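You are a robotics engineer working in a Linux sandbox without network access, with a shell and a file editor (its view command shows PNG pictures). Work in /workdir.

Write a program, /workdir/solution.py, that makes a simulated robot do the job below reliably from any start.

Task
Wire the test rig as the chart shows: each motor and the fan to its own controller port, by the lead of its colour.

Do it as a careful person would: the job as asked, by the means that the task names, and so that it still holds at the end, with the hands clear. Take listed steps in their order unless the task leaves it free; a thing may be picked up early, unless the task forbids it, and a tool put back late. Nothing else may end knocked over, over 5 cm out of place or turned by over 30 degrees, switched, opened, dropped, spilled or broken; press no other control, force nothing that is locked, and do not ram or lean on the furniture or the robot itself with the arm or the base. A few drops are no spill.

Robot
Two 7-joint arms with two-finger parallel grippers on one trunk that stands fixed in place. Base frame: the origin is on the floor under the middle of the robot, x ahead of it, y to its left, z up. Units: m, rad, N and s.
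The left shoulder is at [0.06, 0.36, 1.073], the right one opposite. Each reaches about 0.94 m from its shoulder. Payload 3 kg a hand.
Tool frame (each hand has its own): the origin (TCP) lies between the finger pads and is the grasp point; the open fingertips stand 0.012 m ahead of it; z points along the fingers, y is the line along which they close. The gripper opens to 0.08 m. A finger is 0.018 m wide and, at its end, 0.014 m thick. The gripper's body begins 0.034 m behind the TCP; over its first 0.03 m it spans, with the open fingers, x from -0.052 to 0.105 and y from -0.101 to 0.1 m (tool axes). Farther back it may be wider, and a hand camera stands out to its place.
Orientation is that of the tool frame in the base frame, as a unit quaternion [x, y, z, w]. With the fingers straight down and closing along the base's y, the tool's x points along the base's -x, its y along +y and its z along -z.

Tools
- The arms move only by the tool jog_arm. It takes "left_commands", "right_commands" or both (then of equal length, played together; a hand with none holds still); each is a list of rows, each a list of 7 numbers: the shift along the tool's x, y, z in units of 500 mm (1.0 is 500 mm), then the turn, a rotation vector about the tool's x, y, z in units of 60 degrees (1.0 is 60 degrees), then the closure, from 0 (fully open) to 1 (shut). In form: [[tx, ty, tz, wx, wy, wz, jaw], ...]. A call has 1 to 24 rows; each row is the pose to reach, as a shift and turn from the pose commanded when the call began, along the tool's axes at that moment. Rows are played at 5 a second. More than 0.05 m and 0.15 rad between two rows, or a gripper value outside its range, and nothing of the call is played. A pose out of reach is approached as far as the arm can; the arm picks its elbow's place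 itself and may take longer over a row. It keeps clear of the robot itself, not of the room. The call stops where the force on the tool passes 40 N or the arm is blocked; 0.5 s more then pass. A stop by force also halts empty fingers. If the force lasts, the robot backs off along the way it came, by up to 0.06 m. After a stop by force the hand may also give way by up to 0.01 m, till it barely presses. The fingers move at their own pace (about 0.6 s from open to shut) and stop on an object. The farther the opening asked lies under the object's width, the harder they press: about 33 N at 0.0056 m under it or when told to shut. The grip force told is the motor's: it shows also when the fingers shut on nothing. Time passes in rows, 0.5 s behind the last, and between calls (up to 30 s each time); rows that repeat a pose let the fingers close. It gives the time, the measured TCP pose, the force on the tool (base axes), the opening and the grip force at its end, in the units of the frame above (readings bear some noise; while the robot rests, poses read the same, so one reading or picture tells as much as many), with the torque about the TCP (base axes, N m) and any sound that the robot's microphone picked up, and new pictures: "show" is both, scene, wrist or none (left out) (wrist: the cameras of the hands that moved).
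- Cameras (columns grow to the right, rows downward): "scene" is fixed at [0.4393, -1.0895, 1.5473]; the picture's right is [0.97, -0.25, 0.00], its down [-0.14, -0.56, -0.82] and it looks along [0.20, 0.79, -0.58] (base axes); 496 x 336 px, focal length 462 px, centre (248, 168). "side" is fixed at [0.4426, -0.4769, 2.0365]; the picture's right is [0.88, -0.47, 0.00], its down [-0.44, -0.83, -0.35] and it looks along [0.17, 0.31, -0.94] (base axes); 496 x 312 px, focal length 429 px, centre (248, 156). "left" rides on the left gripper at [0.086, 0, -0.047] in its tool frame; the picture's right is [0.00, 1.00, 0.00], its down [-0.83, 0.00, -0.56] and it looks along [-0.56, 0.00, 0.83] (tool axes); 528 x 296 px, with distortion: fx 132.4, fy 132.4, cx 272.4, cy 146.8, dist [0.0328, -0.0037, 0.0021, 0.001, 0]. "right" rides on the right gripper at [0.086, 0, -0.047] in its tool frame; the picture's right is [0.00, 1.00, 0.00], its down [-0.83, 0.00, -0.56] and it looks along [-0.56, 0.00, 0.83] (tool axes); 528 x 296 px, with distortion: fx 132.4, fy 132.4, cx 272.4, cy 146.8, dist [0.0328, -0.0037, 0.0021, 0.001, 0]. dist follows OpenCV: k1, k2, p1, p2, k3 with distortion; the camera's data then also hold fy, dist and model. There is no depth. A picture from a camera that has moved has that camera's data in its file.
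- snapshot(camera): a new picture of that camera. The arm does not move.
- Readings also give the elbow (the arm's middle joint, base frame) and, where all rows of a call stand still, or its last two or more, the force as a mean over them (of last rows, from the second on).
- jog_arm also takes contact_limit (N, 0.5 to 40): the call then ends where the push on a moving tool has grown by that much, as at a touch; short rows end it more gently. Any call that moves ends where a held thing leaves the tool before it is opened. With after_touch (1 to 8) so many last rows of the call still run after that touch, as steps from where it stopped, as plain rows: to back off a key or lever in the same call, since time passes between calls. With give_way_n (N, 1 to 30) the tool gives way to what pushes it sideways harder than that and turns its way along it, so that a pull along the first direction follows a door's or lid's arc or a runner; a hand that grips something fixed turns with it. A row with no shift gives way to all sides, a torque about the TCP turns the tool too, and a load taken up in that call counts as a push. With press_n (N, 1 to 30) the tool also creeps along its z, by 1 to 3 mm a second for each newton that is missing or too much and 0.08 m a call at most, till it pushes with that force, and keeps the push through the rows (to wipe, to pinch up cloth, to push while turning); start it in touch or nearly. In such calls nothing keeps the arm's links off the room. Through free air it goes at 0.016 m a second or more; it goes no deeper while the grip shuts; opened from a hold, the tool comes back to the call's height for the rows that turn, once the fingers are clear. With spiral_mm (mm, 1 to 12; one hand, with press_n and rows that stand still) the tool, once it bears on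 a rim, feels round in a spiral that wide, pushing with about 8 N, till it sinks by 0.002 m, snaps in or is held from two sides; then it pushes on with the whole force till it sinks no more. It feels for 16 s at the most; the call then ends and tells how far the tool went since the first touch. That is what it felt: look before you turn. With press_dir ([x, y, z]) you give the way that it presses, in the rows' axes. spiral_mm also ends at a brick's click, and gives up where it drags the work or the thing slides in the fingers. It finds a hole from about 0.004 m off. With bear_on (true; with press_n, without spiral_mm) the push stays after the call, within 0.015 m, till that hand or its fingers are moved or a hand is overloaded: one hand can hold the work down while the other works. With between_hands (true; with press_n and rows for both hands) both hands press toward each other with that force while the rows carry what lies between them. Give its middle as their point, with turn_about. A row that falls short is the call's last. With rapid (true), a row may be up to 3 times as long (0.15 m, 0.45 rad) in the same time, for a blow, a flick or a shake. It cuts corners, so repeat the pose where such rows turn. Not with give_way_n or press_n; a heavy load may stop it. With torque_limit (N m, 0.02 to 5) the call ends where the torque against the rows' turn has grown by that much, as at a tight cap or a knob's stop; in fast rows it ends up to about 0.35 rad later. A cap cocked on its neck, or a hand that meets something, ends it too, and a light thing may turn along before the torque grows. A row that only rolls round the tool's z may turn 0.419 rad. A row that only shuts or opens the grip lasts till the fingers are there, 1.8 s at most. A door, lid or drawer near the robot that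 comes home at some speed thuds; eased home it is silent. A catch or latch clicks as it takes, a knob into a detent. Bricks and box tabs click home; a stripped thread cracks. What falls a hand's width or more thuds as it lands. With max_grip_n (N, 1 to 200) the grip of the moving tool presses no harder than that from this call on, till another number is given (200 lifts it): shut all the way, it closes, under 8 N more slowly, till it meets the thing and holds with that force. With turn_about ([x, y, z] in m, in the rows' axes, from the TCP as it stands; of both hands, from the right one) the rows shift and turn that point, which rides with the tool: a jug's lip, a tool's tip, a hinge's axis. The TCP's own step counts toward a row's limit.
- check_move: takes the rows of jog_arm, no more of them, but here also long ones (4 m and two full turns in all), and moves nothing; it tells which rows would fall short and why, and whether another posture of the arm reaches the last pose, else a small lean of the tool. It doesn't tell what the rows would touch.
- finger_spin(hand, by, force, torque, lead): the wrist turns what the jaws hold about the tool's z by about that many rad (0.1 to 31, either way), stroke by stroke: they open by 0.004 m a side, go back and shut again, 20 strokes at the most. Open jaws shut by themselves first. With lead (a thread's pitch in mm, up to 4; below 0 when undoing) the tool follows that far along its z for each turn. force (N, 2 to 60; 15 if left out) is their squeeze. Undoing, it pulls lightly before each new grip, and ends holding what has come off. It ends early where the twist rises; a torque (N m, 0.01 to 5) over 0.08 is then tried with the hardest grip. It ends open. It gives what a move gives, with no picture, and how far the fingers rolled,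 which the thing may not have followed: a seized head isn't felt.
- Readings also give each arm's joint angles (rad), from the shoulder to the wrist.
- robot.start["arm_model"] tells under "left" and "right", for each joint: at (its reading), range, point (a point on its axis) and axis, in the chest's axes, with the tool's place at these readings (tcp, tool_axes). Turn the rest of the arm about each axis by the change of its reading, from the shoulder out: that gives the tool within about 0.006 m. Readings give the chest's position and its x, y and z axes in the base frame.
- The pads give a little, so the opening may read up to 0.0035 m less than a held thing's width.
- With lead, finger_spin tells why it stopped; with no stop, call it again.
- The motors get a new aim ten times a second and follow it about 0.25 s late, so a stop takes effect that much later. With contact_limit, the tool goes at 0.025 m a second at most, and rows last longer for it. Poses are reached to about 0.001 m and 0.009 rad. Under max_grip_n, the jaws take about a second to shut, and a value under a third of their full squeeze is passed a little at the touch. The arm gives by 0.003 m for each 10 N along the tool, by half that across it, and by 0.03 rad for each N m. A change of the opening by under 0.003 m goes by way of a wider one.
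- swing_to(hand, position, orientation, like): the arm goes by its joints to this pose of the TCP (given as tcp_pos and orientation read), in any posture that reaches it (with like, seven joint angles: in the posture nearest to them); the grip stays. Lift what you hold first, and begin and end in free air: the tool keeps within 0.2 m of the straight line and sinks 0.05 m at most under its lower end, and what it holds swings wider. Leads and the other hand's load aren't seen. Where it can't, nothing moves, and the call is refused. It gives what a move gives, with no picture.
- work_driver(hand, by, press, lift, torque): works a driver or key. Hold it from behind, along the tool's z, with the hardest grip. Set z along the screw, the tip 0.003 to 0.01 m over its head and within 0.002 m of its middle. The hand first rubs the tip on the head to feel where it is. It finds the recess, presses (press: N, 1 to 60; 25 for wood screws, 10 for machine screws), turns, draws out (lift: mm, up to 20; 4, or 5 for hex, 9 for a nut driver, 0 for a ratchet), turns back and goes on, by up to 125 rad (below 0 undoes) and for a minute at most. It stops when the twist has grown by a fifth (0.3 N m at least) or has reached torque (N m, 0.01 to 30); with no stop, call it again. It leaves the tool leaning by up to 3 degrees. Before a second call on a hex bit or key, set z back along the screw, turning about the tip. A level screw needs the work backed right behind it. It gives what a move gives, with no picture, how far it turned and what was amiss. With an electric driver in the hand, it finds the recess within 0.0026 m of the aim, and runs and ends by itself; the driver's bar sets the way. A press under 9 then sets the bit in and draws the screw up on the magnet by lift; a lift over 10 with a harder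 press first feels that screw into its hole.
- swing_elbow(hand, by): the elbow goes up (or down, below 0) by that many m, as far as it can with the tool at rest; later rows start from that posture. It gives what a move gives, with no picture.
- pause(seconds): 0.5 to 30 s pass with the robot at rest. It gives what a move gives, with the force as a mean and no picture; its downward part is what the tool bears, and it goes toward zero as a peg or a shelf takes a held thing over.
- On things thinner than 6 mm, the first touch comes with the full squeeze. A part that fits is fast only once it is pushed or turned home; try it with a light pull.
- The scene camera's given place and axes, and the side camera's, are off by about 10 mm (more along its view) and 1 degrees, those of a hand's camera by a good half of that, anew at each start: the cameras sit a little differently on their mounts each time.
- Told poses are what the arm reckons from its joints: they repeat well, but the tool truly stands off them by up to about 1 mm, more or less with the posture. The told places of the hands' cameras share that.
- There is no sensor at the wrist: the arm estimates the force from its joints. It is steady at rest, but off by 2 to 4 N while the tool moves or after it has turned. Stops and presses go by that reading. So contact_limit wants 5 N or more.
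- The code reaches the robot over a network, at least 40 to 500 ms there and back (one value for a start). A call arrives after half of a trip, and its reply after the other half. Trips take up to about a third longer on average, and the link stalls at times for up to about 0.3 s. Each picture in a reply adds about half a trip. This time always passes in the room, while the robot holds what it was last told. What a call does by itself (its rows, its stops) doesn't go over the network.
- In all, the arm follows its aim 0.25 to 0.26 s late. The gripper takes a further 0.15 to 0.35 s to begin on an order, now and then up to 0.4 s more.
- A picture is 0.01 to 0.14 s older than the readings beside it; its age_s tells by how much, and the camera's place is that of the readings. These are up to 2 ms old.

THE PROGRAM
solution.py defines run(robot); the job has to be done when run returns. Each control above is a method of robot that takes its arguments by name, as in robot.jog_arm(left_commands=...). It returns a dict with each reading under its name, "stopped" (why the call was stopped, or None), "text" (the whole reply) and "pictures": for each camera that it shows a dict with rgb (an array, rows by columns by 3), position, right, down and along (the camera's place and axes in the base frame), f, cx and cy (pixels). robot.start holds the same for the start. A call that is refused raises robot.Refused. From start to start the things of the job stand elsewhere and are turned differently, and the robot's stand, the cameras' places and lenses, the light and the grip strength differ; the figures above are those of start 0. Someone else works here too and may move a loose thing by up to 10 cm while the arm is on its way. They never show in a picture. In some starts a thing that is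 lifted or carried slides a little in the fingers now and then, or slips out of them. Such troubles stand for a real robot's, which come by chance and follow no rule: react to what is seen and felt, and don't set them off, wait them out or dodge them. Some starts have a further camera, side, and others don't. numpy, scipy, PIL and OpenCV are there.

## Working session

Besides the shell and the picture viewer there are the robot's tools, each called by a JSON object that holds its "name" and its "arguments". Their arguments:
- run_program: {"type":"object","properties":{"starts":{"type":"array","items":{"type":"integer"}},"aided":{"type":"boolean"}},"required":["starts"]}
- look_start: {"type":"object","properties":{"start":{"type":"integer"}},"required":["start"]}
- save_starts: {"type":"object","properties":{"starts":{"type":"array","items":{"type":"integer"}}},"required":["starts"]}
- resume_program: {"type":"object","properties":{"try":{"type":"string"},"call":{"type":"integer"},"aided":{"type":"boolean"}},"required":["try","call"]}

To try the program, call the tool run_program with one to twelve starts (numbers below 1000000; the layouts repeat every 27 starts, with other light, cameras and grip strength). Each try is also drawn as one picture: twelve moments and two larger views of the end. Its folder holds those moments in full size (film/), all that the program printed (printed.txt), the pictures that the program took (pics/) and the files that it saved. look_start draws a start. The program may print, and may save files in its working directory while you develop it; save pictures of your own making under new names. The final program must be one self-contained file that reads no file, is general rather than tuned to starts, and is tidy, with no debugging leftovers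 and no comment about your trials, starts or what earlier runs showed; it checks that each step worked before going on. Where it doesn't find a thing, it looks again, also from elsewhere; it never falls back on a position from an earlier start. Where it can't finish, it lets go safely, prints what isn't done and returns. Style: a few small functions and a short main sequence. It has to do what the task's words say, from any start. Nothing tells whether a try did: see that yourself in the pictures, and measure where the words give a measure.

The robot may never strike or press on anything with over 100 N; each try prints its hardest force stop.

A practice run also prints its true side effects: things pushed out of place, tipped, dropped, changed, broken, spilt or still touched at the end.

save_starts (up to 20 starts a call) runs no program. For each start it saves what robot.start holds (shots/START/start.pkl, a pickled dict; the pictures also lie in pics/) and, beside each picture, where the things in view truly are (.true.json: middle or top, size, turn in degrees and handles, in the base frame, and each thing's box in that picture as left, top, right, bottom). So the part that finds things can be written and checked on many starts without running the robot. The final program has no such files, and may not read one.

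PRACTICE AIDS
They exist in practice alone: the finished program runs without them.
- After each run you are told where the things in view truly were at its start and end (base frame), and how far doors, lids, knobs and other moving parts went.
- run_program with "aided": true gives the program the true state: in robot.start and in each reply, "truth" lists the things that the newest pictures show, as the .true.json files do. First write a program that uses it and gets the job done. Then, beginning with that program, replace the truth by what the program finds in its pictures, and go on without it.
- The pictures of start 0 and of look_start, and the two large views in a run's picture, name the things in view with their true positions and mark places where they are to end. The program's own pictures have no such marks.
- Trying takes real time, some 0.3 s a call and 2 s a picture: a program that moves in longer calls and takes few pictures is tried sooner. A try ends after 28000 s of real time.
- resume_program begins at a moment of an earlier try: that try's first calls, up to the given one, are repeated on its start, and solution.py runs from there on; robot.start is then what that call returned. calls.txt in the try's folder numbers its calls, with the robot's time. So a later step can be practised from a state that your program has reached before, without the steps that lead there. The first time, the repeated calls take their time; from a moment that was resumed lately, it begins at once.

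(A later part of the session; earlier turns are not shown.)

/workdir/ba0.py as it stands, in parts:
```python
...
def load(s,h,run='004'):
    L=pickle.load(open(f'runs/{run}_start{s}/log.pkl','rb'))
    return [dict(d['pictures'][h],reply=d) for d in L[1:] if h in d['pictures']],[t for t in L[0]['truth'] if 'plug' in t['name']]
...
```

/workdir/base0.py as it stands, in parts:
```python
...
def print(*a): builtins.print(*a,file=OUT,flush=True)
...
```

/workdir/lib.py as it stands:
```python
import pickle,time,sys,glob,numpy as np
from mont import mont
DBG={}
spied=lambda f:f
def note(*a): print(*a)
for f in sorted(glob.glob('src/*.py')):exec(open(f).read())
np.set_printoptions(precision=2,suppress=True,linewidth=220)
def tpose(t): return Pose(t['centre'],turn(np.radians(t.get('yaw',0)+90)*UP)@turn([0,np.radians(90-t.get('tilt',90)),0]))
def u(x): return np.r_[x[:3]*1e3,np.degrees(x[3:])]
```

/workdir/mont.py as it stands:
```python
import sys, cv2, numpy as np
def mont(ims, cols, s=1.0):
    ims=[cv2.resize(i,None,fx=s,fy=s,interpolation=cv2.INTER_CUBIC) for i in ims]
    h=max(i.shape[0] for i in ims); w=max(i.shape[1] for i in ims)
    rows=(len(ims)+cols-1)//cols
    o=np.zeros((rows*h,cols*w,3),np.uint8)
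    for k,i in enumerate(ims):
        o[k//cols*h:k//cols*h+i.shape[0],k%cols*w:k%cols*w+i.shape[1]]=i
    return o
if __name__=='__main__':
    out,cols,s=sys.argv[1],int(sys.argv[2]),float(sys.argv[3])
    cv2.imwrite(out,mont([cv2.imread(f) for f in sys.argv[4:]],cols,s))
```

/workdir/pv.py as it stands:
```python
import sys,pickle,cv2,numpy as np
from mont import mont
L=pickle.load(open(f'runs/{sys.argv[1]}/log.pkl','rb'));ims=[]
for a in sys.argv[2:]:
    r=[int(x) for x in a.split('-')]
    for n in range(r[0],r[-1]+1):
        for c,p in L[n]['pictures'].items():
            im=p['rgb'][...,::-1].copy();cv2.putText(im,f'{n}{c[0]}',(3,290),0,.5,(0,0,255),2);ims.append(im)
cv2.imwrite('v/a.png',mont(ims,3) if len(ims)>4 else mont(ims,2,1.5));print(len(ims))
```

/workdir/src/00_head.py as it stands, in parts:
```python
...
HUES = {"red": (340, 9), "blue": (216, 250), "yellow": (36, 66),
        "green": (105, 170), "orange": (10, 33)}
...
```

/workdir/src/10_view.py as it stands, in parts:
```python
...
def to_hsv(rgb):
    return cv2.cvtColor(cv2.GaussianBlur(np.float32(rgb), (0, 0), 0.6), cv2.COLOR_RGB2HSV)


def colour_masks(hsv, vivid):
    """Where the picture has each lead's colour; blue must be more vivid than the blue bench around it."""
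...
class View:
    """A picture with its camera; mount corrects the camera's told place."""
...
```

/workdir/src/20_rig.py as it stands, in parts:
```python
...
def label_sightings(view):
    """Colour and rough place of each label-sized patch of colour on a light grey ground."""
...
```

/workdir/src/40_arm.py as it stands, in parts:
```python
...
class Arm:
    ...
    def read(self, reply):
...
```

View /workdir/v/a.png

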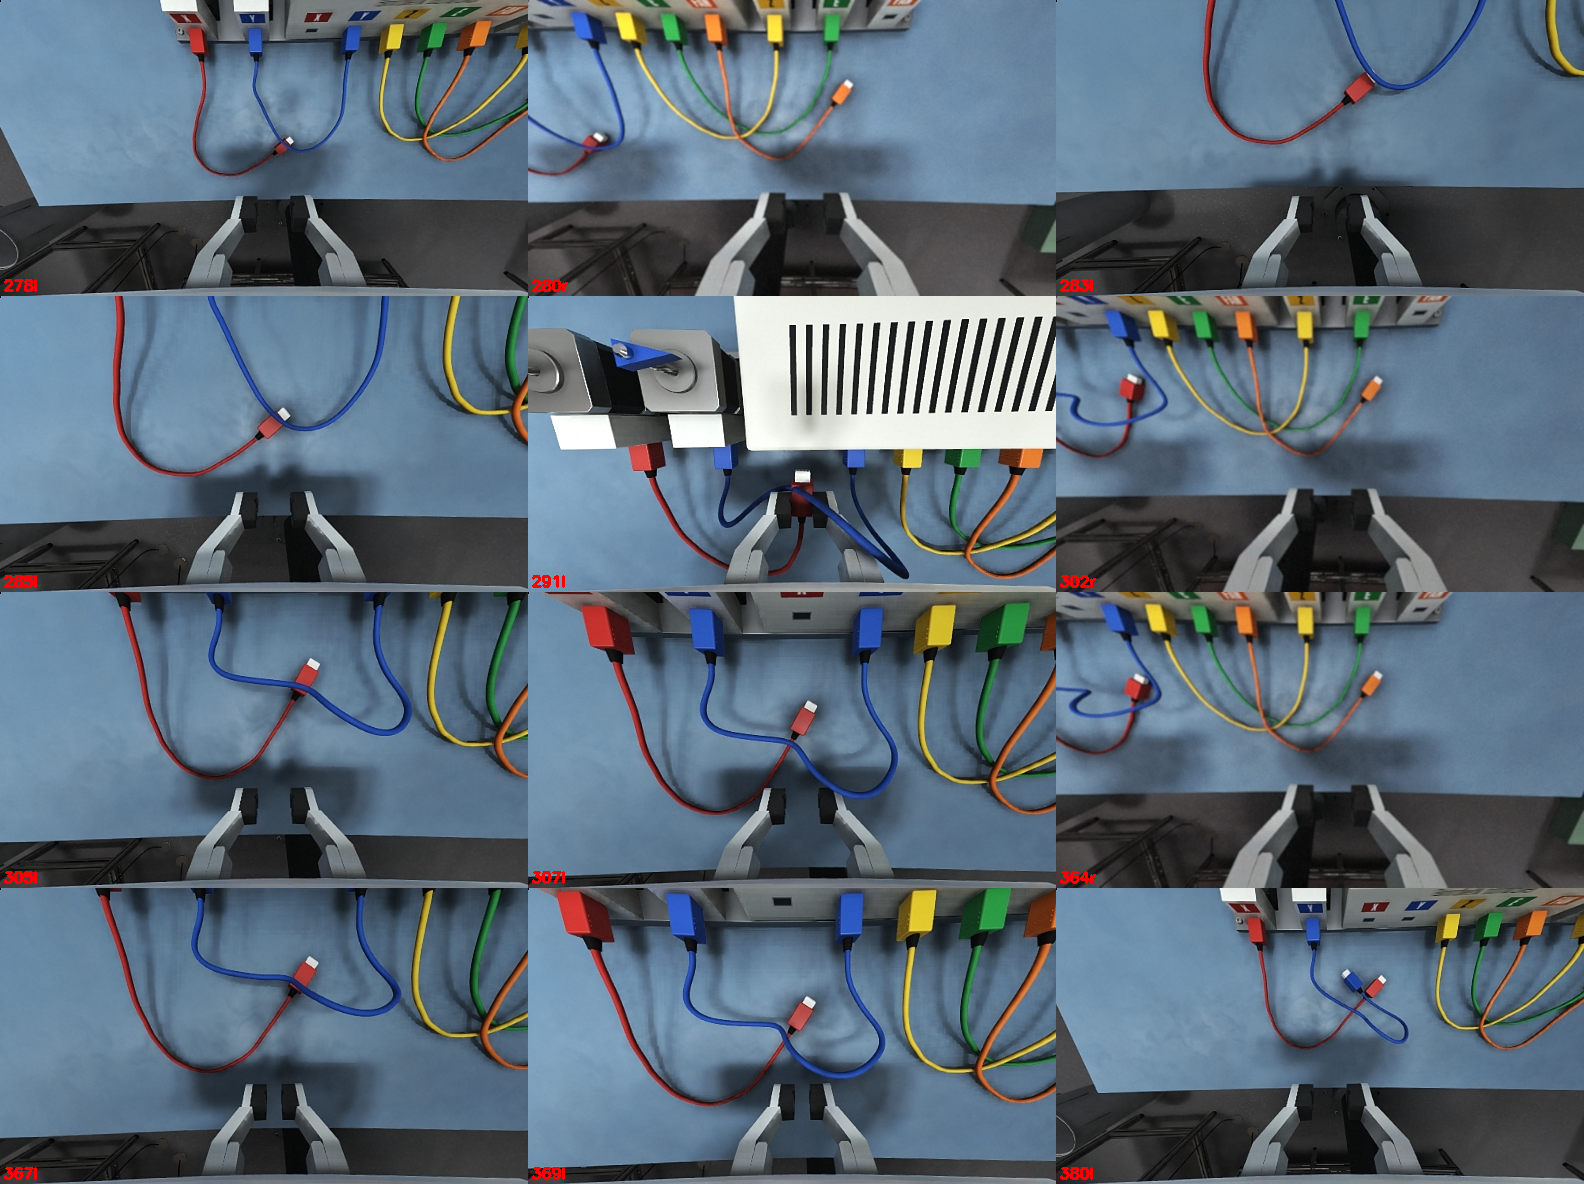

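```bash
cd /workdir; ls runs | grep 009 | tr '\n' ' '; python sm.py 009_start9 009_start14 009_start19 009_start26 | grep -v ' OK$' | cut -c1-280
cat > lg.py <<'E'
import sys,pickle,numpy as np
from scipy.spatial.transform import Rotation
np.set_printoptions(precision=3,suppress=True,linewidth=220)
L=pickle.load(open(f'runs/{sys.argv[1]}/log.pkl','rb'));h=sys.argv[2]
a,b=[int(x) for x in sys.argv[3].split('-')]
for n in range(a,b+1):
    d=L[n];R=Rotation.from_quat(d[h+'_orientation']).as_matrix()
    print(n,d['call'][:4],np.array(d[h+'_tcp_pos']),'yaw %.0f'%np.degrees(np.arctan2(R[1,0],R[0,0])),'F',np.round(d[h+'_ft_force'],0),'w %.1f'%(d[h+'_gripper_width']*1e3),(d['stopped'] or '')[:40],[(t['name'][0],t['centre'],t.get('yaw',0)+90,t.get('tilt')) for t in d.get('truth',[]) if t['name'].endswith('plug') and t['name'].split()[0] in sys.argv[4:]] if d['pictures'] else '')
E
python lg.py 009_start1 left 369-378
```

```text
009_start1 009_start11 009_start13 009_start14 009_start15 009_start19 009_start21 009_start26 009_start3 009_start5 009_start7 009_start9 == 009_start9

[85] R orange 6: @0.643 -0.264 27° cov0.03 w15.1 held(6.5 -3.4 -24°) top0.73 <97:row 8: touch> <98:the right tool went since the first touch: [0.0045, 0.001, -0.0048] | row 3: it sank and bears again, or is held from two sides> push 12s(-8.8 0.4 -4.7) NOT IN <102:row 7: touch>
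[155] R blue 3: @0.772 0.103 16° c1.16 e0.16 yaw16 cord-37 STAGE 0.715 0.059 3 w2.6
[175] L blue 1: @0.744 0.199 17° w15.0 <185:row 7: the held thing left the tool> TROUBLE the plug was lost or held back on the way
[215] L blue 3: @0.721 0.054 -9° w15.0 held(0.4 -5.7 -18°) top0.67 NOT IN <229:row 7: touch>
[237] L red 0: @0.710 0.310 -15° w15.0 held(1.3 0.9 0°) push 4s(0.2 -0.5 0.3) OK MISSING [1, 4, 6, 8, 9] [0, 1, 4, 6, 8, 9] [0, 3, 5, 7] MISSING [1, 4, 6, 8, 9] [0, 1, 4, 6, 8, 9] [0, 3, 5, 7] MISSING [1, 4, 6, 8, 9] [0, 1, 4, 6, 8, 9] [0, 3, 5, 7] MISSING [1, 4, 6, 8, 9] [0, 1, 
[272] L red 0: @0.746 0.190 36° c0.10 e0.20 yaw25  w15.1 held(4.6 -1.1 -1°) top0.80 <284:row 7: touch> NOT IN MISSING [1, 4, 6, 8, 9] [0, 1, 4, 6, 8, 9] [0, 3, 5, 7] MISSING [1, 4, 6, 8, 9] [0, 1, 4, 6, 8, 9] [0, 3, 5, 7] MISSING [1, 4, 6, 8, 9] [0, 1, 4, 6, 8, 9] [0, 3, 5, 7] MI
[307] L blue 3: @0.718 0.020 -22° w15.1 held(0.3 -0.0 -1°) top0.87 push 4s(1.1 -0.3 0.5) OK MISSING [1, 3, 4, 6, 8, 9] [0, 1, 3, 4, 6, 8, 9] [0, 5, 7] MISSING [1, 3, 4, 6, 8, 9] [0, 1, 3, 4, 6, 8, 9] [0, 5, 7] MISSING [1, 3, 4, 6, 8, 9] [0, 1, 3, 4, 6, 8, 9] [0, 5, 7] MISSING [1,
[341] R yellow 7: @0.704 -0.096 -20° w15.1 <351:row 8: the held thing left the tool> TROUBLE the plug was lost or held back on the way MISSING [1, 3, 4, 6, 8, 9] [0, 1, 3, 4, 6, 8, 9] [0, 5, 7] MISSING [1, 3, 4, 6, 8, 9] [0, 1, 3, 4, 6, 8, 9] [0, 5, 7] MISSING [1, 3, 4, 6, 8, 9] 
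[371] L red 0: @0.722 0.273 46° c0.10 e0.20 yaw34  w15.1 held(0.3 1.2 5°) <383:row 7: touch> NOT IN MISSING [1, 3, 4, 6, 8, 9] [0, 1, 3, 4, 6, 8, 9] [0, 5, 7] MISSING [1, 3, 4, 6, 8, 9] [0, 1, 3, 4, 6, 8, 9] [0, 5, 7] MISSING [1, 3, 4, 6, 8, 9] [0, 1, 3, 4, 6, 8, 9] [0, 5, 7] MIS
[406] R yellow 7: @0.717 -0.098 -19° w15.0 held(-1.3 0.2 1°) push 5s(1.1 -0.6 1.0) OK BADFIND red 0.789 0.215 -2 [ 5.8 3.9 -22.9 0.3 7. 4.5]
[429] L red 2: @0.780 0.212 -8° z0.7676 up6.2 w15.0 <439:heard: pop> held(0.5 -6.1 43°) <442:the left tool went since the first touch: [0.0033, 0.0053, -0.0002]> push 18s(4.1 5.5 -1.1) <443:the left tool went since the first touch: [-0.0001, -0.0042, 0.0072] | row 3: the force on
[455] R green 5: @0.693 -0.113 49° c0.10 e0.00 yaw49  w15.1 held(-0.1 0.5 -1°) push 7s(1.0 -0.7 0.2) OK BADFIND red 0.681 0.216 -17 [ -1.6 0.6 -2. -0. -0. -91.4] BADFIND red 0.717 0.190 -32 [ 1.8 -0.7 -4.7 9.7 -10.5 -84.9]
[478] L red 2: @0.719 0.190 -35° z0.7503 up-16.8 mis0.26 ERR[ 1.5 -2. -0.4 22.9 3.2 -85.3] c1.16 e0.16 yaw-23 cord-37 STAGE 0.714 0.076 -7 <486:row 6: touch> dz9.3 TROUBLE something is in the fingers' way BADFIND red 0.683 0.219 -17 [ 1.3 1. -3. -0. -0. -178.4] BADFIND red 0.717 
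[502] L red 2: @0.718 0.190 -38° ERR[ -0.6 -0.2 -3.5 -0. -0. -178.9] w12.2 held(0.6 0.9 2°) NOT IN BADFIND red 0.663 0.155 37 [ 2. -0.5 -2. -0. -0. -173.8] BADFIND red 0.714 0.076 -24 [ -1.3 0.8 -4. 0. 0. 170.2]
[524] L red 2: @0.714 0.077 -14° ERR[ -0.5 -0.6 -3.5 -0. -0. -179.5] w12.2 held(0.5 2.4 3°) top0.97 NOT IN END [1, 3, 4, 5, 6, 7, 8, 9] [0, 1, 3, 4, 5, 6, 7, 8, 9] wall 993.08371758461 cpu 39.627010733
== 009_start14

[106] L blue 1: @0.705 0.054 15° w15.0 held(0.4 0.8 -0°) push 4s(-0.6 -0.3 0.7) OK MISSING [0, 2, 9] [0, 1, 2, 9] [1, 4, 5, 6, 7, 8] MISSING [0, 2, 9] [0, 1, 2, 9] [1, 4, 5, 6, 7, 8] BADFIND blue 0.791 0.141 0 [ 8.9 0.5 -24. 0. -1. 0. ]
[136] L blue 1: TROUBLE the blue plug is no longer there MISSING [0, 2, 9] [0, 1, 2, 9] [1, 4, 5, 6, 7, 8] MISSING [0, 2, 9] [0, 1, 2, 9] [1, 4, 5, 6, 7, 8] BADFIND blue 0.791 0.139 0 [ 8.9 -0.6 -24. 0. -1. 0. ]
[154] L blue 1: TROUBLE the blue plug is no longer there MISSING [2, 9] [0, 1, 2, 9] [1, 4, 5, 6, 7, 8] MISSING [2, 9] [0, 1, 2, 9] [1, 4, 5, 6, 7, 8] BADFIND blue 0.791 0.140 0 [ 8.9 -0.1 -24. 0. -1. 0. ] MISSING [2, 9] [0, 1, 2, 9] [1, 3, 4, 5, 6, 7, 8] BADFIND blue 0.791 0.140
[176] R green 8: @0.670 -0.186 4° w15.0 held(1.0 0.5 -0°) top0.77 push 5s(0.3 0.3 0.4) OK MISSING [0, 2, 8, 9] [0, 1, 2, 8, 9] [1, 4, 5, 6, 7] MISSING [0, 2, 8, 9] [0, 1, 2, 8, 9] [1, 4, 5, 6, 7] BADFIND blue 0.791 0.139 0 [ 8.9 -0.7 -24. 0. -1. 0. ]
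[207] R orange 6: @0.718 -0.276 -11° w15.0 held(0.3 0.3 0°) top0.97 push 4s(1.1 0.4 0.5) OK MISSING [2, 6, 8, 9] [0, 1, 2, 6, 8, 9] [1, 4, 5, 7] MISSING [2, 6, 8, 9] [0, 1, 2, 6, 8, 9] [1, 4, 5, 7] BADFIND blue 0.791 0.139 0 [ 8.9 -0.7 -24. 0. -1. 0. ] MISSING [2, 6, 8, 9] [0, 1,
[241] R yellow 7: @0.740 -0.088 -5° w15.0 held(0.2 0.2 -0°) push 4s(1.9 0.4 0.7) OK MISSING [2, 6, 7, 8, 9] [0, 1, 2, 6, 7, 8, 9] [1, 4, 5] MISSING [2, 6, 7, 8, 9] [0, 1, 2, 6, 7, 8, 9] [1, 4, 5] BADFIND blue 0.791 0.139 0 [ 8.9 -0.6 -24. 0. -1. 0. ]
[271] R green 5: @0.668 -0.083 59° mis0.31 <280:row 1: the force on the tool passed its limit at 40 N (the readings are from after the stop)> w14.6 held(8.0 -2.0 0°) top0.63 NOT IN MISSING [0, 2, 6, 7, 8, 9] [0, 1, 2, 6, 7, 8, 9] [1, 4, 5] MISSING [0, 2, 6, 7, 8, 9] [0, 1, 2, 6, 
[301] R blue 3: @0.733 -0.038 -38° c0.23 e0.40 yaw-15  w15.0 held(2.9 1.2 -2°) top0.90 push 4s(-1.1 0.8 -0.3) OK MISSING [0, 2, 3, 6, 7, 8, 9] [0, 1, 2, 3, 6, 7, 8, 9] [4, 5] MISSING [0, 2, 3, 6, 7, 8, 9] [0, 1, 2, 3, 6, 7, 8, 9] [4, 5] BADFIND blue 0.791 0.140 0 [ 8.9 0.1 -24. 0
[331] R green 5: @0.736 -0.114 21° c0.29 e0.20 yaw10  w16.5 <341:heard: pop> held(1.2 1.4 0°) top0.73 <344:the right tool went since the first touch: [0.0076, -0.0074, 0.0043] | row 3: it sank and bears again, or is held from two sides> push 11s(0.9 -9.3 4.5) <345:the right tool 
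[365] R orange 6: @0.737 -0.143 -56° z0.7524 up-28.4 c2.23 e0.31 yaw13 cord-67 STAGE 0.714 -0.165 -11 w0.0 TROUBLE the fingers shut on nothing MISSING [0, 2, 3, 7, 8, 9] [0, 1, 2, 3, 6, 7, 8, 9] [4, 5, 6] MISSING [0, 2, 3, 7, 8, 9] [0, 1, 2, 3, 6, 7, 8, 9] [4, 5, 6] BADFIND blue 
[389] R green 5: @0.772 -0.071 27° c1.31 e0.31 yaw38 cord-67 STAGE 0.714 -0.100 5 dz2.8 w0.0 TROUBLE the fingers shut on nothing MISSING [0, 2, 3, 7, 8, 9] [0, 1, 2, 3, 6, 7, 8, 9] [4, 5, 6] MISSING [0, 2, 3, 7, 8, 9] [0, 1, 2, 3, 6, 7, 8, 9] [4, 5, 6] BADFIND blue 0.791 0.140 0 
[414] R orange 6: @0.738 -0.148 -63° z0.7511 up-23.2 c2.00 e0.52 yaw-24 cord-37 STAGE 0.714 -0.165 -12 w2.5 MISSING [0, 2, 3, 7, 8, 9] [0, 1, 2, 3, 6, 7, 8, 9] [4, 5, 6] MISSING [0, 2, 3, 7, 8, 9] [0, 1, 2, 3, 6, 7, 8, 9] [4, 5, 6] BADFIND blue 0.791 0.140 0 [ 8.9 0.2 -24. 0. -1.
[442] R yellow 4: @0.756 -0.026 35° c0.20 e0.40 yaw13  w15.0 held(3.2 1.1 -0°) push 5s(-1.4 0.5 0.3) OK MISSING [0, 2, 3, 4, 7, 8, 9] [0, 1, 2, 3, 4, 6, 7, 8, 9] [5, 6] MISSING [0, 2, 3, 4, 7, 8, 9] [0, 1, 2, 3, 4, 6, 7, 8, 9] [5, 6] BADFIND blue 0.791 0.140 0 [ 8.9 -0.3 -24. 0. 
[472] L blue 1: TROUBLE the blue plug is no longer there MISSING [2, 3, 4, 7, 8, 9] [0, 1, 2, 3, 4, 6, 7, 8, 9] [5, 6] MISSING [2, 3, 4, 7, 8, 9] [0, 1, 2, 3, 4, 6, 7, 8, 9] [5, 6] BADFIND blue 0.791 0.138 0 [ 8.9 -1.6 -24. 0. -1. 0. ] MISSING [2, 3, 4, 7, 8, 9] [0, 1, 2, 3, 4, 6
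[495] R green 5: @0.772 -0.072 28° c1.52 e0.52 yaw9 cord-37 STAGE 0.714 -0.115 5 w2.5 MISSING [2, 3, 4, 7, 8, 9] [0, 1, 2, 3, 4, 6, 7, 8, 9] [5, 6] MISSING [2, 3, 4, 7, 8, 9] [0, 1, 2, 3, 4, 6, 7, 8, 9] [5, 6] BADFIND blue 0.791 0.140 0 [ 8.9 -0.5 -24. 0. -1. 0. ] MISSING [2, 3, 
[527] R orange 6: @0.708 -0.170 -28° z0.7497 up-17.2 c1.65 e0.60 yaw-32 STAGE 0.714 -0.165 -5 w14.8 MISSING [0, 2, 3, 4, 7, 8, 9] [0, 1, 2, 3, 4, 6, 7, 8, 9] [5, 6] MISSING [0, 2, 3, 4, 7, 8, 9] [0, 1, 2, 3, 4, 6, 7, 8, 9] [5, 6] BADFIND blue 0.791 0.140 0 [ 8.9 0.2 -24. 0. -1. 0
[556] L blue 1: TROUBLE the blue plug is no longer there END [0, 2, 3, 4, 7, 8, 9] [0, 1, 2, 3, 4, 6, 7, 8, 9] wall 1010.0753288269043 cpu 43.572301578
== 009_start19

[39] L red 0: @0.773 0.234 -26° c1.16 e0.16 yaw-26 cord-37 STAGE 0.713 0.259 -5 w2.7
[174] R green 5: @0.752 -0.090 -28° c0.10 e0.20 yaw-17  w15.3 held(2.0 0.6 -1°) top0.97 push 8s(-1.5 0.9 0.3) OK MISSING [0, 2, 4, 5, 7, 9] [0, 2, 4, 5, 7, 9] [1, 6, 8]
[200] R orange 6: @0.726 -0.219 -5° w15.0 held(-0.2 -0.1 -0°) push 10s(0.9 0.6 1.2) OK MISSING [0, 2, 4, 5, 6, 7, 9] [0, 2, 4, 5, 6, 7, 9] [1, 8]
[250] L blue 1: @0.605 0.096 14° w15.0 held(2.0 0.4 0°) push 11s(0.2 -1.2 1.9) OK MISSING [0, 1, 2, 4, 5, 6, 7, 8, 9] [0, 1, 2, 4, 5, 6, 7, 8, 9] []
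[276] L blue 3: TROUBLE the blue plug is no longer there MISSING [0, 1, 2, 4, 5, 6, 7, 8, 9] [0, 1, 2, 4, 5, 6, 7, 8, 9] []
[292] L blue 3: TROUBLE the blue plug is no longer there MISSING [0, 1, 2, 4, 5, 6, 7, 8, 9] [0, 1, 2, 4, 5, 6, 7, 8, 9] []
[308] R blue 3: TROUBLE the blue plug is no longer there MISSING [0, 1, 2, 4, 5, 6, 7, 8, 9] [0, 1, 2, 4, 5, 6, 7, 8, 9] []
[324] R blue 3: TROUBLE the blue plug is no longer there MISSING [0, 1, 2, 4, 5, 6, 7, 8, 9] [0, 1, 2, 4, 5, 6, 7, 8, 9] []
[340] L blue 3: TROUBLE the blue plug is no longer there MISSING [0, 1, 2, 4, 5, 6, 7, 8, 9] [0, 1, 2, 4, 5, 6, 7, 8, 9] []
[356] R blue 3: TROUBLE the blue plug is no longer there MISSING [0, 1, 2, 4, 5, 6, 7, 8, 9] [0, 1, 2, 4, 5, 6, 7, 8, 9] []
[373] L blue 3: TROUBLE the blue plug is no longer there MISSING [0, 1, 2, 4, 5, 6, 7, 8, 9] [0, 1, 2, 4, 5, 6, 7, 8, 9] []
[388] L blue 3: TROUBLE the blue plug is no longer there MISSING [0, 1, 2, 4, 5, 6, 7, 8, 9] [0, 1, 2, 4, 5, 6, 7, 8, 9] []
[404] L blue 3: TROUBLE the blue plug is no longer there MISSING [0, 1, 2, 4, 5, 6, 7, 8, 9] [0, 1, 2, 4, 5, 6, 7, 8, 9] []
[418] R blue 3: TROUBLE the blue plug is no longer there END [0, 1, 2, 4, 5, 6, 7, 8, 9] [0, 1, 2, 4, 5, 6, 7, 8, 9] wall 749.7735900878906 cpu 27.694199085
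== 009_start26

[106] R green 8: @0.668 -0.237 -14° w14.8 held(-1.0 1.3 -0°) top0.70 NOT IN
[128] R green 8: @0.716 -0.256 4° w14.8 held(-0.6 1.4 -0°) top0.63 NOT IN
[171] R orange 9: @0.646 -0.382 -12° c1.00 e0.00 yaw-12 STAGE 0.715 -0.363 -2 w14.8
[192] R orange 9: @0.714 -0.363 6° c1.00 e0.00 yaw6 STAGE 0.715 -0.364 1 w15.1
[212] R orange 9: @0.714 -0.365 9° c1.00 e0.00 yaw9 STAGE 0.715 -0.364 1 w15.1
[255] R green 5: @0.698 -0.141 18° w14.8 held(-0.6 1.0 -0°) top0.53 NOT IN
[276] L yellow 4: @0.715 0.039 60° z0.7509 up-20.6 c1.24 e0.24 yaw57 cord-52 STAGE 0.714 -0.051 11 w2.5
[319] R green 5: @0.716 -0.116 -0° w15.1 held(-0.7 1.4 0°) top0.57 NOT IN
[362] R green 8: @0.718 -0.245 -36° w15.1 held(-0.3 0.4 -1°) top0.63 NOT IN
[406] R green 8: @0.719 -0.216 -26° w14.8 held(-0.5 1.1 -0°) top0.60 NOT IN
[427] R orange 9: @0.696 -0.301 -52° c1.00 e0.00 yaw-52 STAGE 0.715 -0.262 -10 w14.8
[448] R orange 9: @0.717 -0.265 -30° c1.00 e0.00 yaw-30 STAGE 0.715 -0.262 -6 w14.8 END [0, 1, 2, 3, 4, 5, 6, 7] [0, 1, 2, 3, 4, 5, 6, 7] wall 932.6609306335449 cpu 30.678329979Traceback (most recent call last):
  File "/workdir/lg.py", line 7, in <module>
    d=L[n];R=Rotation.from_quat(d[h+'_orientation']).as_matrix()
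                                ~^^^^^^^^^^^^^^^^^^
KeyError: 'left_orientation'
```

```bash
cd /workdir; sed -i "s/    d=L\[n\];R=/    d=L[n]\n    if h+'_orientation' not in d: print(n,d['call'],[(t['name'][0],t['centre'],t.get('yaw',0)+90,t.get('tilt')) for t in d.get('truth',[]) if t['name'].endswith('plug') and t['name'].split()[0] in sys.argv[4:]]);continue\n    R=/" lg.py; python lg.py 009_start1 left 369-378 red blue; python lg.py 009_start14 right 276-284 green;  python pv.py 009_start14 274-284 334-343
```

```text
369 snapshot [('r', [0.783, 0.26, 0.77], 0.0, 90), ('r', [0.711, 0.108, 0.746], -33.0, 90), ('b', [0.782, 0.19, 0.77], -2.0, 90), ('b', [0.782, 0.072, 0.77], 2.0, 90)]
370 jog_ [0.71  0.112 0.809] yaw -33 F [1. 2. 0.] w 21.7  
371 jog_ [0.708 0.11  0.782] yaw -33 F [ 1. -1.  1.] w 21.7  
372 jog_ [0.709 0.11  0.761] yaw -33 F [ 0. -0.  2.] w 21.8  
373 jog_ [0.709 0.111 0.76 ] yaw -33 F [-0.  0.  2.] w 15.0  
374 jog_ [0.708 0.111 0.799] yaw -33 F [-0.  1. -2.] w 15.3 stopped in row 4 (left hand): the force  
375 jog_ [0.708 0.11  0.799] yaw -33 F [-1.  0. -1.] w 24.3  
376 jog_ [0.708 0.11  0.85 ] yaw -33 F [-1.  1. -2.] w 24.3  
377 jog_ [0.63 0.17 0.89] yaw -0 F [-0.  0. -3.] w 24.3  
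378 swin [0.63  0.169 0.89 ] yaw 0 F [ 0.  1. -1.] w 24.3  
276 snapshot [('g', [0.669, -0.083, 0.746], 59.0, 90), ('g', [0.782, -0.255, 0.769], 0.0, 95)]
277 jog_ [ 0.666 -0.085  0.809] yaw 59 F [1. 2. 0.] w 22.0  
278 jog_ [ 0.666 -0.087  0.78 ] yaw 59 F [-0.  0.  1.] w 22.0  
279 jog_ [ 0.666 -0.086  0.758] yaw 59 F [2. 0. 1.] w 22.0  
280 jog_ [ 0.667 -0.085  0.761] yaw 58 F [1. 0. 0.] w 14.6 stopped in row 1 (right hand): the force 
281 jog_ [ 0.749 -0.074  0.81 ] yaw -0 F [ 1. -1. -0.] w 14.6  
282 snapshot [('g', [0.761, -0.074, 0.795], 0.0, 90), ('g', [0.782, -0.255, 0.769], 0.0, 95)]
283 jog_ [ 0.71  -0.116  0.811] yaw -0 F [ 1. -1. -0.] w 14.6  
284 jog_ [ 0.71  -0.115  0.783] yaw -0 F [ 1. -0. -0.] w 14.6  
6
```

View /workdir/v/a.png

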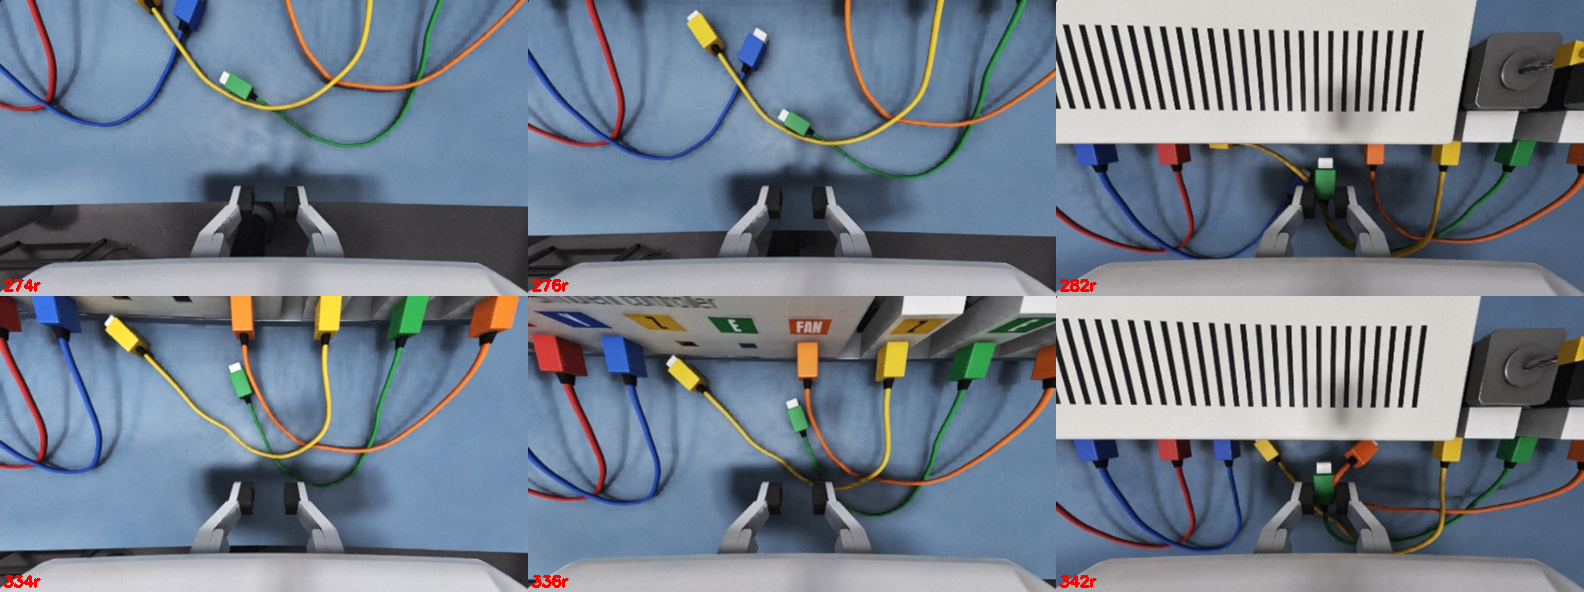

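```bash
cd /workdir; python pv.py 009_start5 276-284; cp v/a.png v/b.png; python pv.py 009_start19 268-281; python -c "
import cv2,numpy as np
a,b=cv2.imread('v/a.png'),cv2.imread('v/b.png');print(a.shape,b.shape)
b=cv2.resize(b,None,fx=a.shape[1]/b.shape[1],fy=a.shape[1]/b.shape[1]);cv2.imwrite('v/a.png',np.vstack([b,a]))"
```

```text
3
6
(592, 1584, 3) (888, 1584, 3)
```

View /workdir/v/a.png

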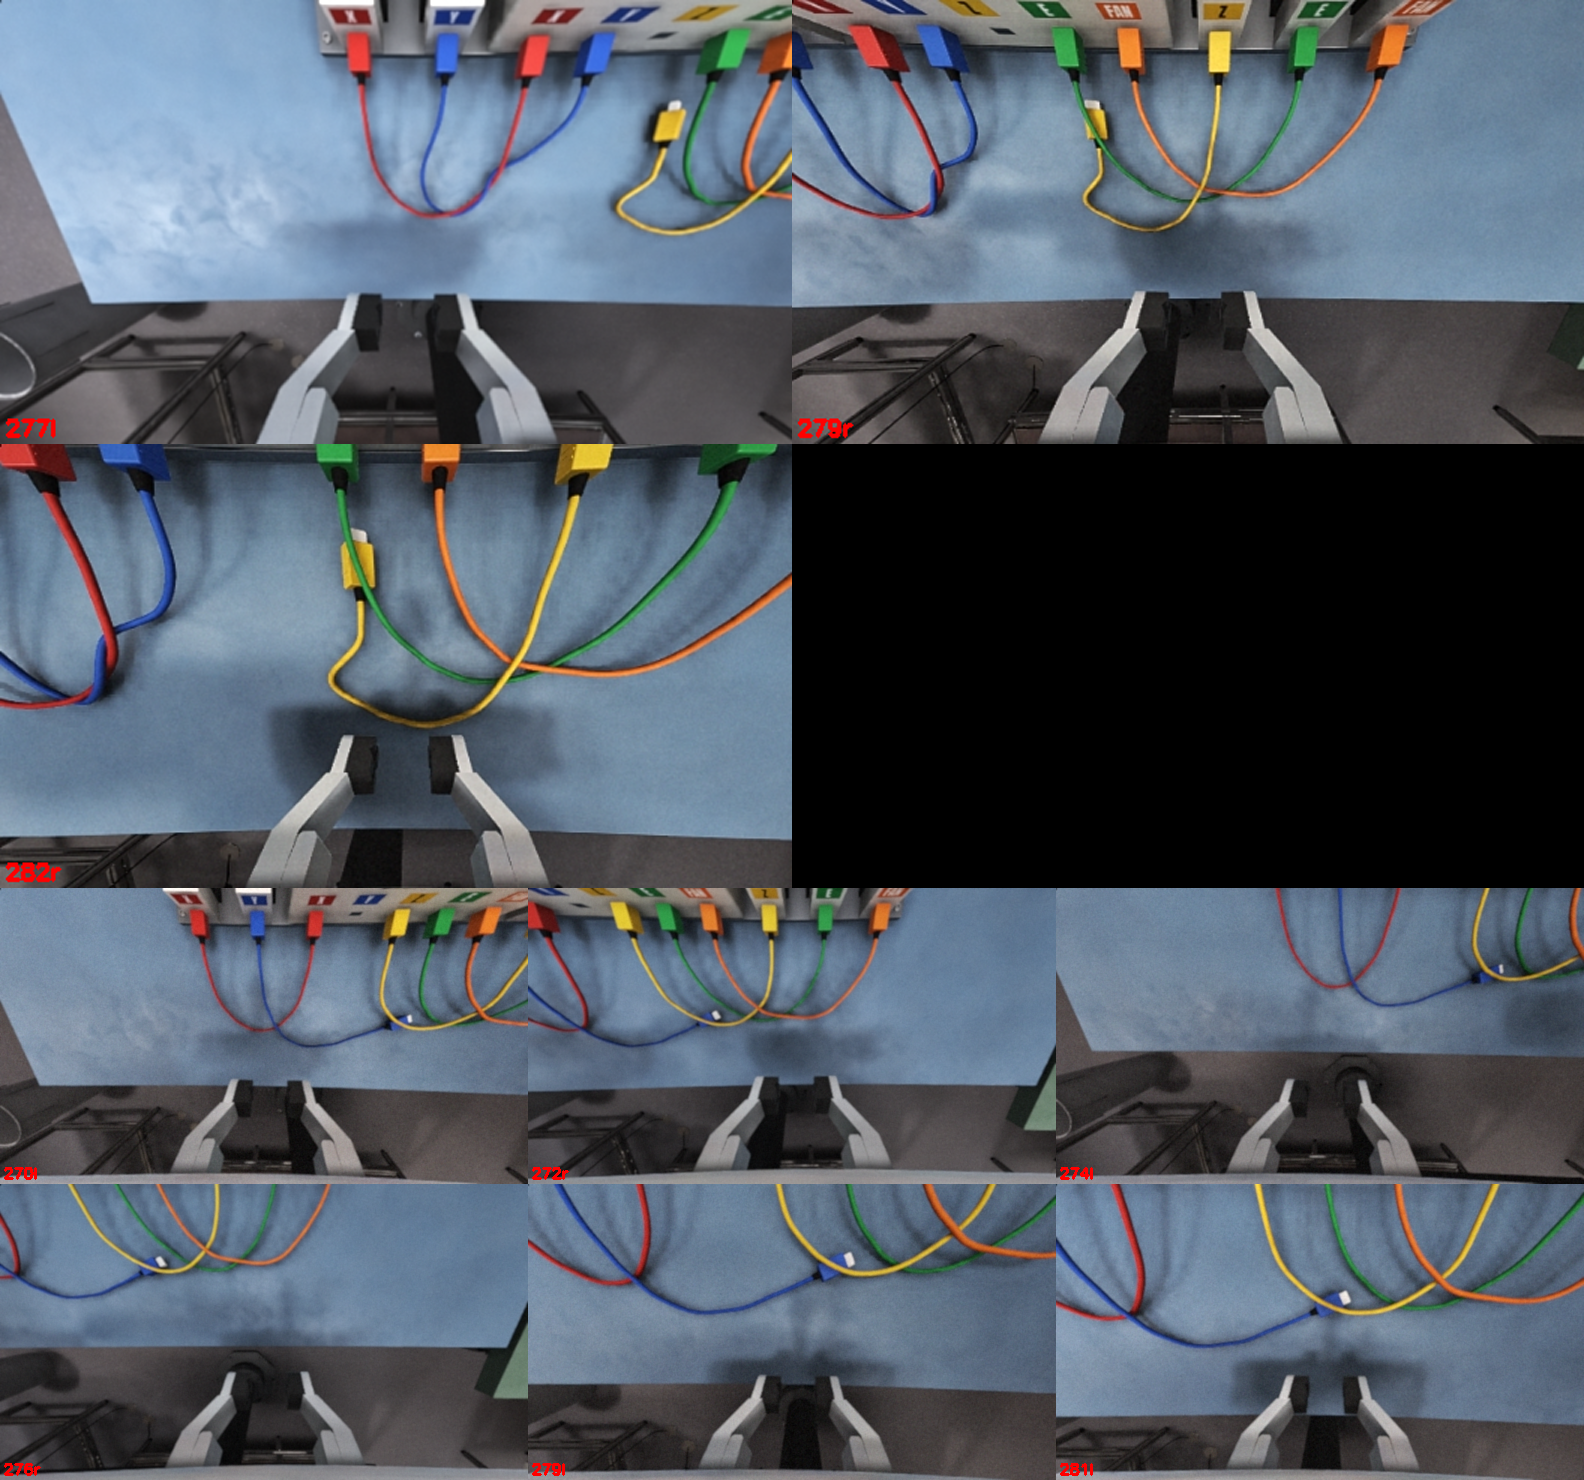

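```bash
cd /workdir; nproc; free -g | head -2; du -sh runs; ls runs | tr '\n' ' '; cat t_s.py; cat runs/009_start15/out.txt | tail -5; grep -h "mount" runs/00[789]_*/out.txt | sed 's/.*rig//' | cut -c1-150
```

```text
2
               total        used        free      shared  buff/cache   available
Mem:               3           0           3           0           0           3
1.4G	runs
003_start0 004_start0 004_start10 004_start13 004_start8 005_start0 006_start3 007_start0 007_start10 007_start3 007_start7 008_start10 008_start13 008_start7 009_start1 009_start11 009_start13 009_start14 009_start15 009_start19 009_start21 009_start26 009_start3 009_start5 009_start7 009_start9 exec(open('lib.py').read())
ims=[]
for r in ('007_start7','007_start0'):
    L=pickle.load(open(f'runs/{r}/log.pkl','rb'))
    V=[View(p) for d in L[1:21] for p in d['pictures'].values()]
    for k in (2,4,6,8):
        f,s=rough_rig(V[:k]);print(r,k,f.p,f.yaw,[(c[0],round(float(y+f.p[1]),3)) for c,y in s])
    for v in V[:2]:
        print([(c[0],p[:2].round(3).tolist()) for c,p in label_sightings(v)])
        im=(v.rgb[...,::-1]*255).astype(np.uint8);m=im//4
        for c,k in zip(HUES,[(0,0,255),(255,60,0),(0,220,220),(0,170,0),(0,130,255)]):m[v.masks[c]>0]=k
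        ims+=[im[:130],m[:130]]
cv2.imwrite('v/a.png',mont(ims,2,1.5))
  File "solution.py", line 583, in survey
    raise Trouble("not all the sockets were found")
<run_path>.Trouble: not all the sockets were found

[20] wall 37.06723666191101 cpu 0.999899068
 [ 0.795 -0.122  0.77 ] -0.0004132967022336435 [1 1 1 1 1 1 0 0 0 0] [ 0.16   0.09   0.021 -0.027 -0.075 -0.123 -0.171 -0.24  -0.308 -0.366]
 [ 0.795 -0.122  0.77 ] -0.00074634738814215 [1 1 1 1 1 1 1 1 1 1] [ 0.159  0.09   0.021 -0.027 -0.075 -0.123 -0.171 -0.24  -0.305 -0.37 ]
 [0.794 0.071 0.769] -0.0009343977687990265 [1 1 1 1 1 1 0 0 0 0] [ 0.209  0.139  0.07   0.023 -0.025 -0.073 -0.121 -0.19  -0.255 -0.32 ]
 [0.795 0.071 0.769] -0.0018677877670757528 [0 1 1 1 1 1 1 1 1 1] [ 0.208  0.138  0.069  0.022 -0.026 -0.074 -0.122 -0.191 -0.256 -0.321]
 [0.794 0.171 0.769] 8.307535429719481e-05 [1 1 1 1 1 1 1 1 0 0] [ 0.311  0.241  0.172  0.124  0.076  0.028 -0.02  -0.089 -0.154 -0.219]
 [0.794 0.171 0.769] -0.001455105401780664 [0 0 1 1 1 1 1 1 1 1] [ 0.305  0.24   0.171  0.123  0.075  0.027 -0.021 -0.09  -0.155 -0.219]
 [0.794 0.071 0.769] -0.0007377309774559172 [1 1 1 1 1 1 1 0 0 0] [ 0.209  0.14   0.071  0.023 -0.025 -0.073 -0.121 -0.189 -0.254 -0.32 ]
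 [0.795 0.071 0.769] -0.0014472742420844052 [0 1 1 1 1 1 1 1 1 1] [ 0.208  0.138  0.069  0.022 -0.026 -0.074 -0.122 -0.191 -0.256 -0.321]
 [ 0.794 -0.244  0.77 ] -0.0012161848555035247 [1 1 1 1 1 0 0 0 0 0] [ 0.16   0.09   0.021 -0.027 -0.075 -0.123 -0.171 -0.239 -0.309 -0.374]
 [ 0.795 -0.244  0.77 ] -4.153791321832814e-05 [1 1 1 1 1 1 1 1 1 1] [ 0.159  0.089  0.02  -0.028 -0.076 -0.124 -0.172 -0.241 -0.306 -0.371]
 [0.794 0.167 0.77 ] -0.0013768596446777266 [1 1 1 1 1 1 0 0 0 0] [ 0.16   0.09   0.021 -0.027 -0.075 -0.123 -0.171 -0.24  -0.305 -0.369]
 [0.794 0.167 0.769] -0.0022736607276107727 [0 1 1 1 1 1 1 1 1 1] [ 0.159  0.089  0.021 -0.027 -0.075 -0.123 -0.171 -0.24  -0.305 -0.37 ]
 [0.796 0.19  0.77 ] -0.002206959550165336 [1 1 1 1 1 1 1 1 0 0] [ 0.259  0.189  0.12   0.072  0.024 -0.024 -0.072 -0.141 -0.206 -0.279]
 [0.795 0.19  0.77 ] 0.00042616836980092707 [0 0 1 1 1 1 1 1 1 0] [ 0.257  0.188  0.12   0.072  0.024 -0.024 -0.072 -0.141 -0.206 -0.284]
 [ 0.794 -0.153  0.77 ] -0.0011983891287155937 [1 1 1 1 1 1 1 1 0 0] [ 0.31   0.24   0.171  0.123  0.075  0.027 -0.021 -0.089 -0.154 -0.219]
 [ 0.794 -0.153  0.77 ] -0.001509469820376195 [0 0 1 1 1 1 1 1 1 1] [ 0.309  0.239  0.17   0.122  0.074  0.026 -0.022 -0.091 -0.156 -0.221]
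 [ 0.795 -0.244  0.77 ] -0.0003030805866866281 [1 1 1 1 1 0 0 0 0 0] [ 0.16   0.09   0.021 -0.027 -0.075 -0.123 -0.171 -0.24  -0.309 -0.375]
 [ 0.795 -0.244  0.769] -0.00047777992007353413 [1 1 1 1 1 1 1 1 1 1] [ 0.159  0.089  0.02  -0.028 -0.076 -0.124 -0.172 -0.241 -0.306 -0.37 ]
 [ 0.795 -0.249  0.769] 0.00026744149817626374 [1 1 1 1 1 1 0 0 0 0] [ 0.21   0.14   0.071  0.023 -0.025 -0.073 -0.121 -0.19  -0.249 -0.31 ]
 [ 0.794 -0.249  0.769] -0.0009961121857761028 [0 0 1 1 1 1 1 1 1 1] [ 0.214  0.197  0.07   0.022 -0.026 -0.074 -0.122 -0.191 -0.255 -0.32 ]
 [0.793 0.188 0.77 ] 0.0007550312552775796 [1 1 1 1 1 1 1 0 0 0] [ 0.26   0.19   0.121  0.073  0.025 -0.023 -0.07  -0.139 -0.204 -0.268]
 [0.795 0.188 0.77 ] -0.0002182725481905737 [0 0 1 1 1 1 1 1 1 1] [ 0.257  0.188  0.119  0.071  0.024 -0.024 -0.072 -0.141 -0.206 -0.271]
 [0.795 0.184 0.77 ] -0.0026492085452436216 [1 1 1 1 1 1 1 0 0 0] [ 0.26   0.189  0.121  0.073  0.025 -0.023 -0.071 -0.14  -0.204 -0.261]
 [0.796 0.184 0.77 ] -0.0022428638635634854 [0 0 1 1 1 1 1 1 1 1] [ 0.258  0.184  0.12   0.072  0.024 -0.024 -0.072 -0.141 -0.206 -0.271]
 [0.794 0.143 0.77 ] -0.0026033172261393234 [1 1 1 1 1 1 1 0 0 0] [ 0.21   0.14   0.071  0.023 -0.025 -0.073 -0.12  -0.189 -0.254 -0.318]
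 [0.796 0.143 0.769] -0.0014760510025159164 [0 1 1 1 1 1 1 1 1 0] [ 0.208  0.138  0.069  0.021 -0.027 -0.074 -0.122 -0.191 -0.256 -0.321]
 [0.794 0.016 0.769] 0.000489296170701747 [1 1 1 1 1 1 1 1 1 0] [ 0.31   0.24   0.172  0.172  0.124  0.076  0.028 -0.02  -0.089 -0.154]
 [0.794 0.016 0.769] -0.0006763582302959005 [0 0 0 1 1 1 1 1 1 1] [ 0.305  0.239  0.171  0.171  0.123  0.075  0.027 -0.021 -0.09  -0.155]
 [0.794 0.211 0.769] -0.001856955226039517 [1 1 1 1 1 1 1 0 0 0] [ 0.21   0.14   0.071  0.023 -0.025 -0.072 -0.12  -0.189 -0.253 -0.317]
 [0.794 0.211 0.769] -0.001139275492070342 [0 0 1 1 1 1 1 1 1 1] [ 0.21   0.14   0.071  0.023 -0.025 -0.073 -0.121 -0.19  -0.255 -0.32 ]
 [0.794 0.167 0.77 ] -0.0007076653687748617 [1 1 1 1 1 1 0 0 0 0] [ 0.16   0.09   0.021 -0.027 -0.075 -0.123 -0.171 -0.24  -0.305 -0.369]
 [0.795 0.167 0.769] -0.0024236242190784686 [0 1 1 1 1 1 1 1 1 0] [ 0.16   0.09   0.021 -0.027 -0.075 -0.123 -0.171 -0.24  -0.305 -0.37 ]
 [ 0.793 -0.265  0.77 ] -0.0028619104806597057 [1 1 1 1 1 1 1 0 0 0] [ 0.209  0.139  0.07   0.022 -0.026 -0.073 -0.121 -0.19  -0.26  -0.334]
 [ 0.795 -0.265  0.77 ] -0.0006907338198991665 [0 0 1 1 1 1 1 1 1 1] [ 0.202  0.134  0.071  0.023 -0.025 -0.073 -0.121 -0.19  -0.255 -0.32 ]
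```

```bash
cd /workdir; cat > t_s.py <<'E'
exec(open('lib.py').read())
ims=[]
for r,ks in (('009_start15',(0,1,3,5)),('009_start3',(0,1,8)),('009_start26',(8,9))):
    L=pickle.load(open(f'runs/{r}/log.pkl','rb'))
    V=[View(p) for d in L[1:36] for p in d['pictures'].values()]
    for k in ks:
        v=V[k]
        print(r,k,[(c[0],*p[:2].round(3).tolist()) for c,p in label_sightings(v)])
        im=(v.rgb[...,::-1]*255).astype(np.uint8);m=im//4
        white = np.median(np.r_[v.rgb[(v.hsv[..., 1] < 0.17) & (v.hsv[..., 2] > 0.5)], [[1, 1, 1]]], 0)
        M=colour_masks(to_hsv(v.rgb * white.mean() / white), 0.22)
        for c,k in zip(HUES,[(0,0,255),(255,60,0),(0,220,220),(0,170,0),(0,130,255)]):m[M[c]>0]=k
        ims+=[np.vstack([im[:150],m[:150]])]
cv2.imwrite('v/a.png',mont(ims,3))
E
python t_s.py
```

```text
009_start15 0 [('r', 0.807, 0.156), ('r', 0.807, 0.011), ('b', 0.807, 0.083), ('b', 0.807, -0.04), ('y', 0.807, -0.09)]
009_start15 1 [('r', 0.79, 0.015), ('b', 0.79, -0.032), ('b', 0.79, 0.083), ('y', 0.79, -0.242), ('y', 0.79, -0.079), ('g', 0.79, -0.127), ('g', 0.79, -0.306), ('o', 0.79, -0.174), ('o', 0.79, -0.37)]
009_start15 3 [('y', 0.79, -0.243), ('y', 0.79, -0.081), ('g', 0.79, -0.307), ('g', 0.79, -0.128), ('o', 0.79, -0.175), ('o', 0.79, -0.372)]
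009_start15 5 [('r', 0.79, 0.015), ('b', 0.79, -0.031), ('b', 0.789, 0.08), ('y', 0.79, -0.079), ('y', 0.79, -0.242), ('g', 0.79, -0.126), ('g', 0.79, -0.305), ('o', 0.79, -0.174)]
009_start3 0 [('r', 0.797, 0.17), ('r', 0.796, 0.308), ('b', 0.796, 0.239), ('b', 0.798, 0.122), ('y', 0.728, 0.09), ('y', 0.8, -0.096), ('y', 0.828, 0.233), ('g', 0.799, 0.026), ('o', 0.486, -0.168), ('o', 0.477, 0.168), ('o', 0.478, 0.299), ('o', 0.493, -0.061), ('o', 0.509, 0.391), ('o', 0.797, 0.17), ('o', 0.796, 0.308), ('o', 0.799, -0.023), ('o', 0.828, 0.239)]
009_start3 1 [('r', 0.796, 0.146), ('b', 0.798, 0.109), ('y', 0.661, 0.035), ('y', 0.709, 0.095), ('y', 0.733, 0.015), ('y', 0.797, -0.096), ('y', 0.798, 0.063), ('g', 0.703, -0.014), ('g', 0.796, -0.159), ('g', 0.797, 0.016), ('o', 0.635, -0.193), ('o', 0.796, -0.223), ('o', 0.797, -0.029)]
009_start3 8 [('y', 0.685, -0.01), ('y', 0.73, -0.025), ('y', 0.797, -0.095), ('g', 0.732, -0.046), ('g', 0.796, -0.157), ('o', 0.796, -0.22), ('o', 0.797, -0.03)]
009_start26 8 [('y', 0.789, -0.187), ('g', 0.789, -0.252), ('o', 0.788, -0.318)]
009_start26 9 [('y', 0.789, -0.188), ('g', 0.789, -0.071), ('g', 0.788, -0.252), ('o', 0.789, -0.117), ('o', 0.788, -0.316)]
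```

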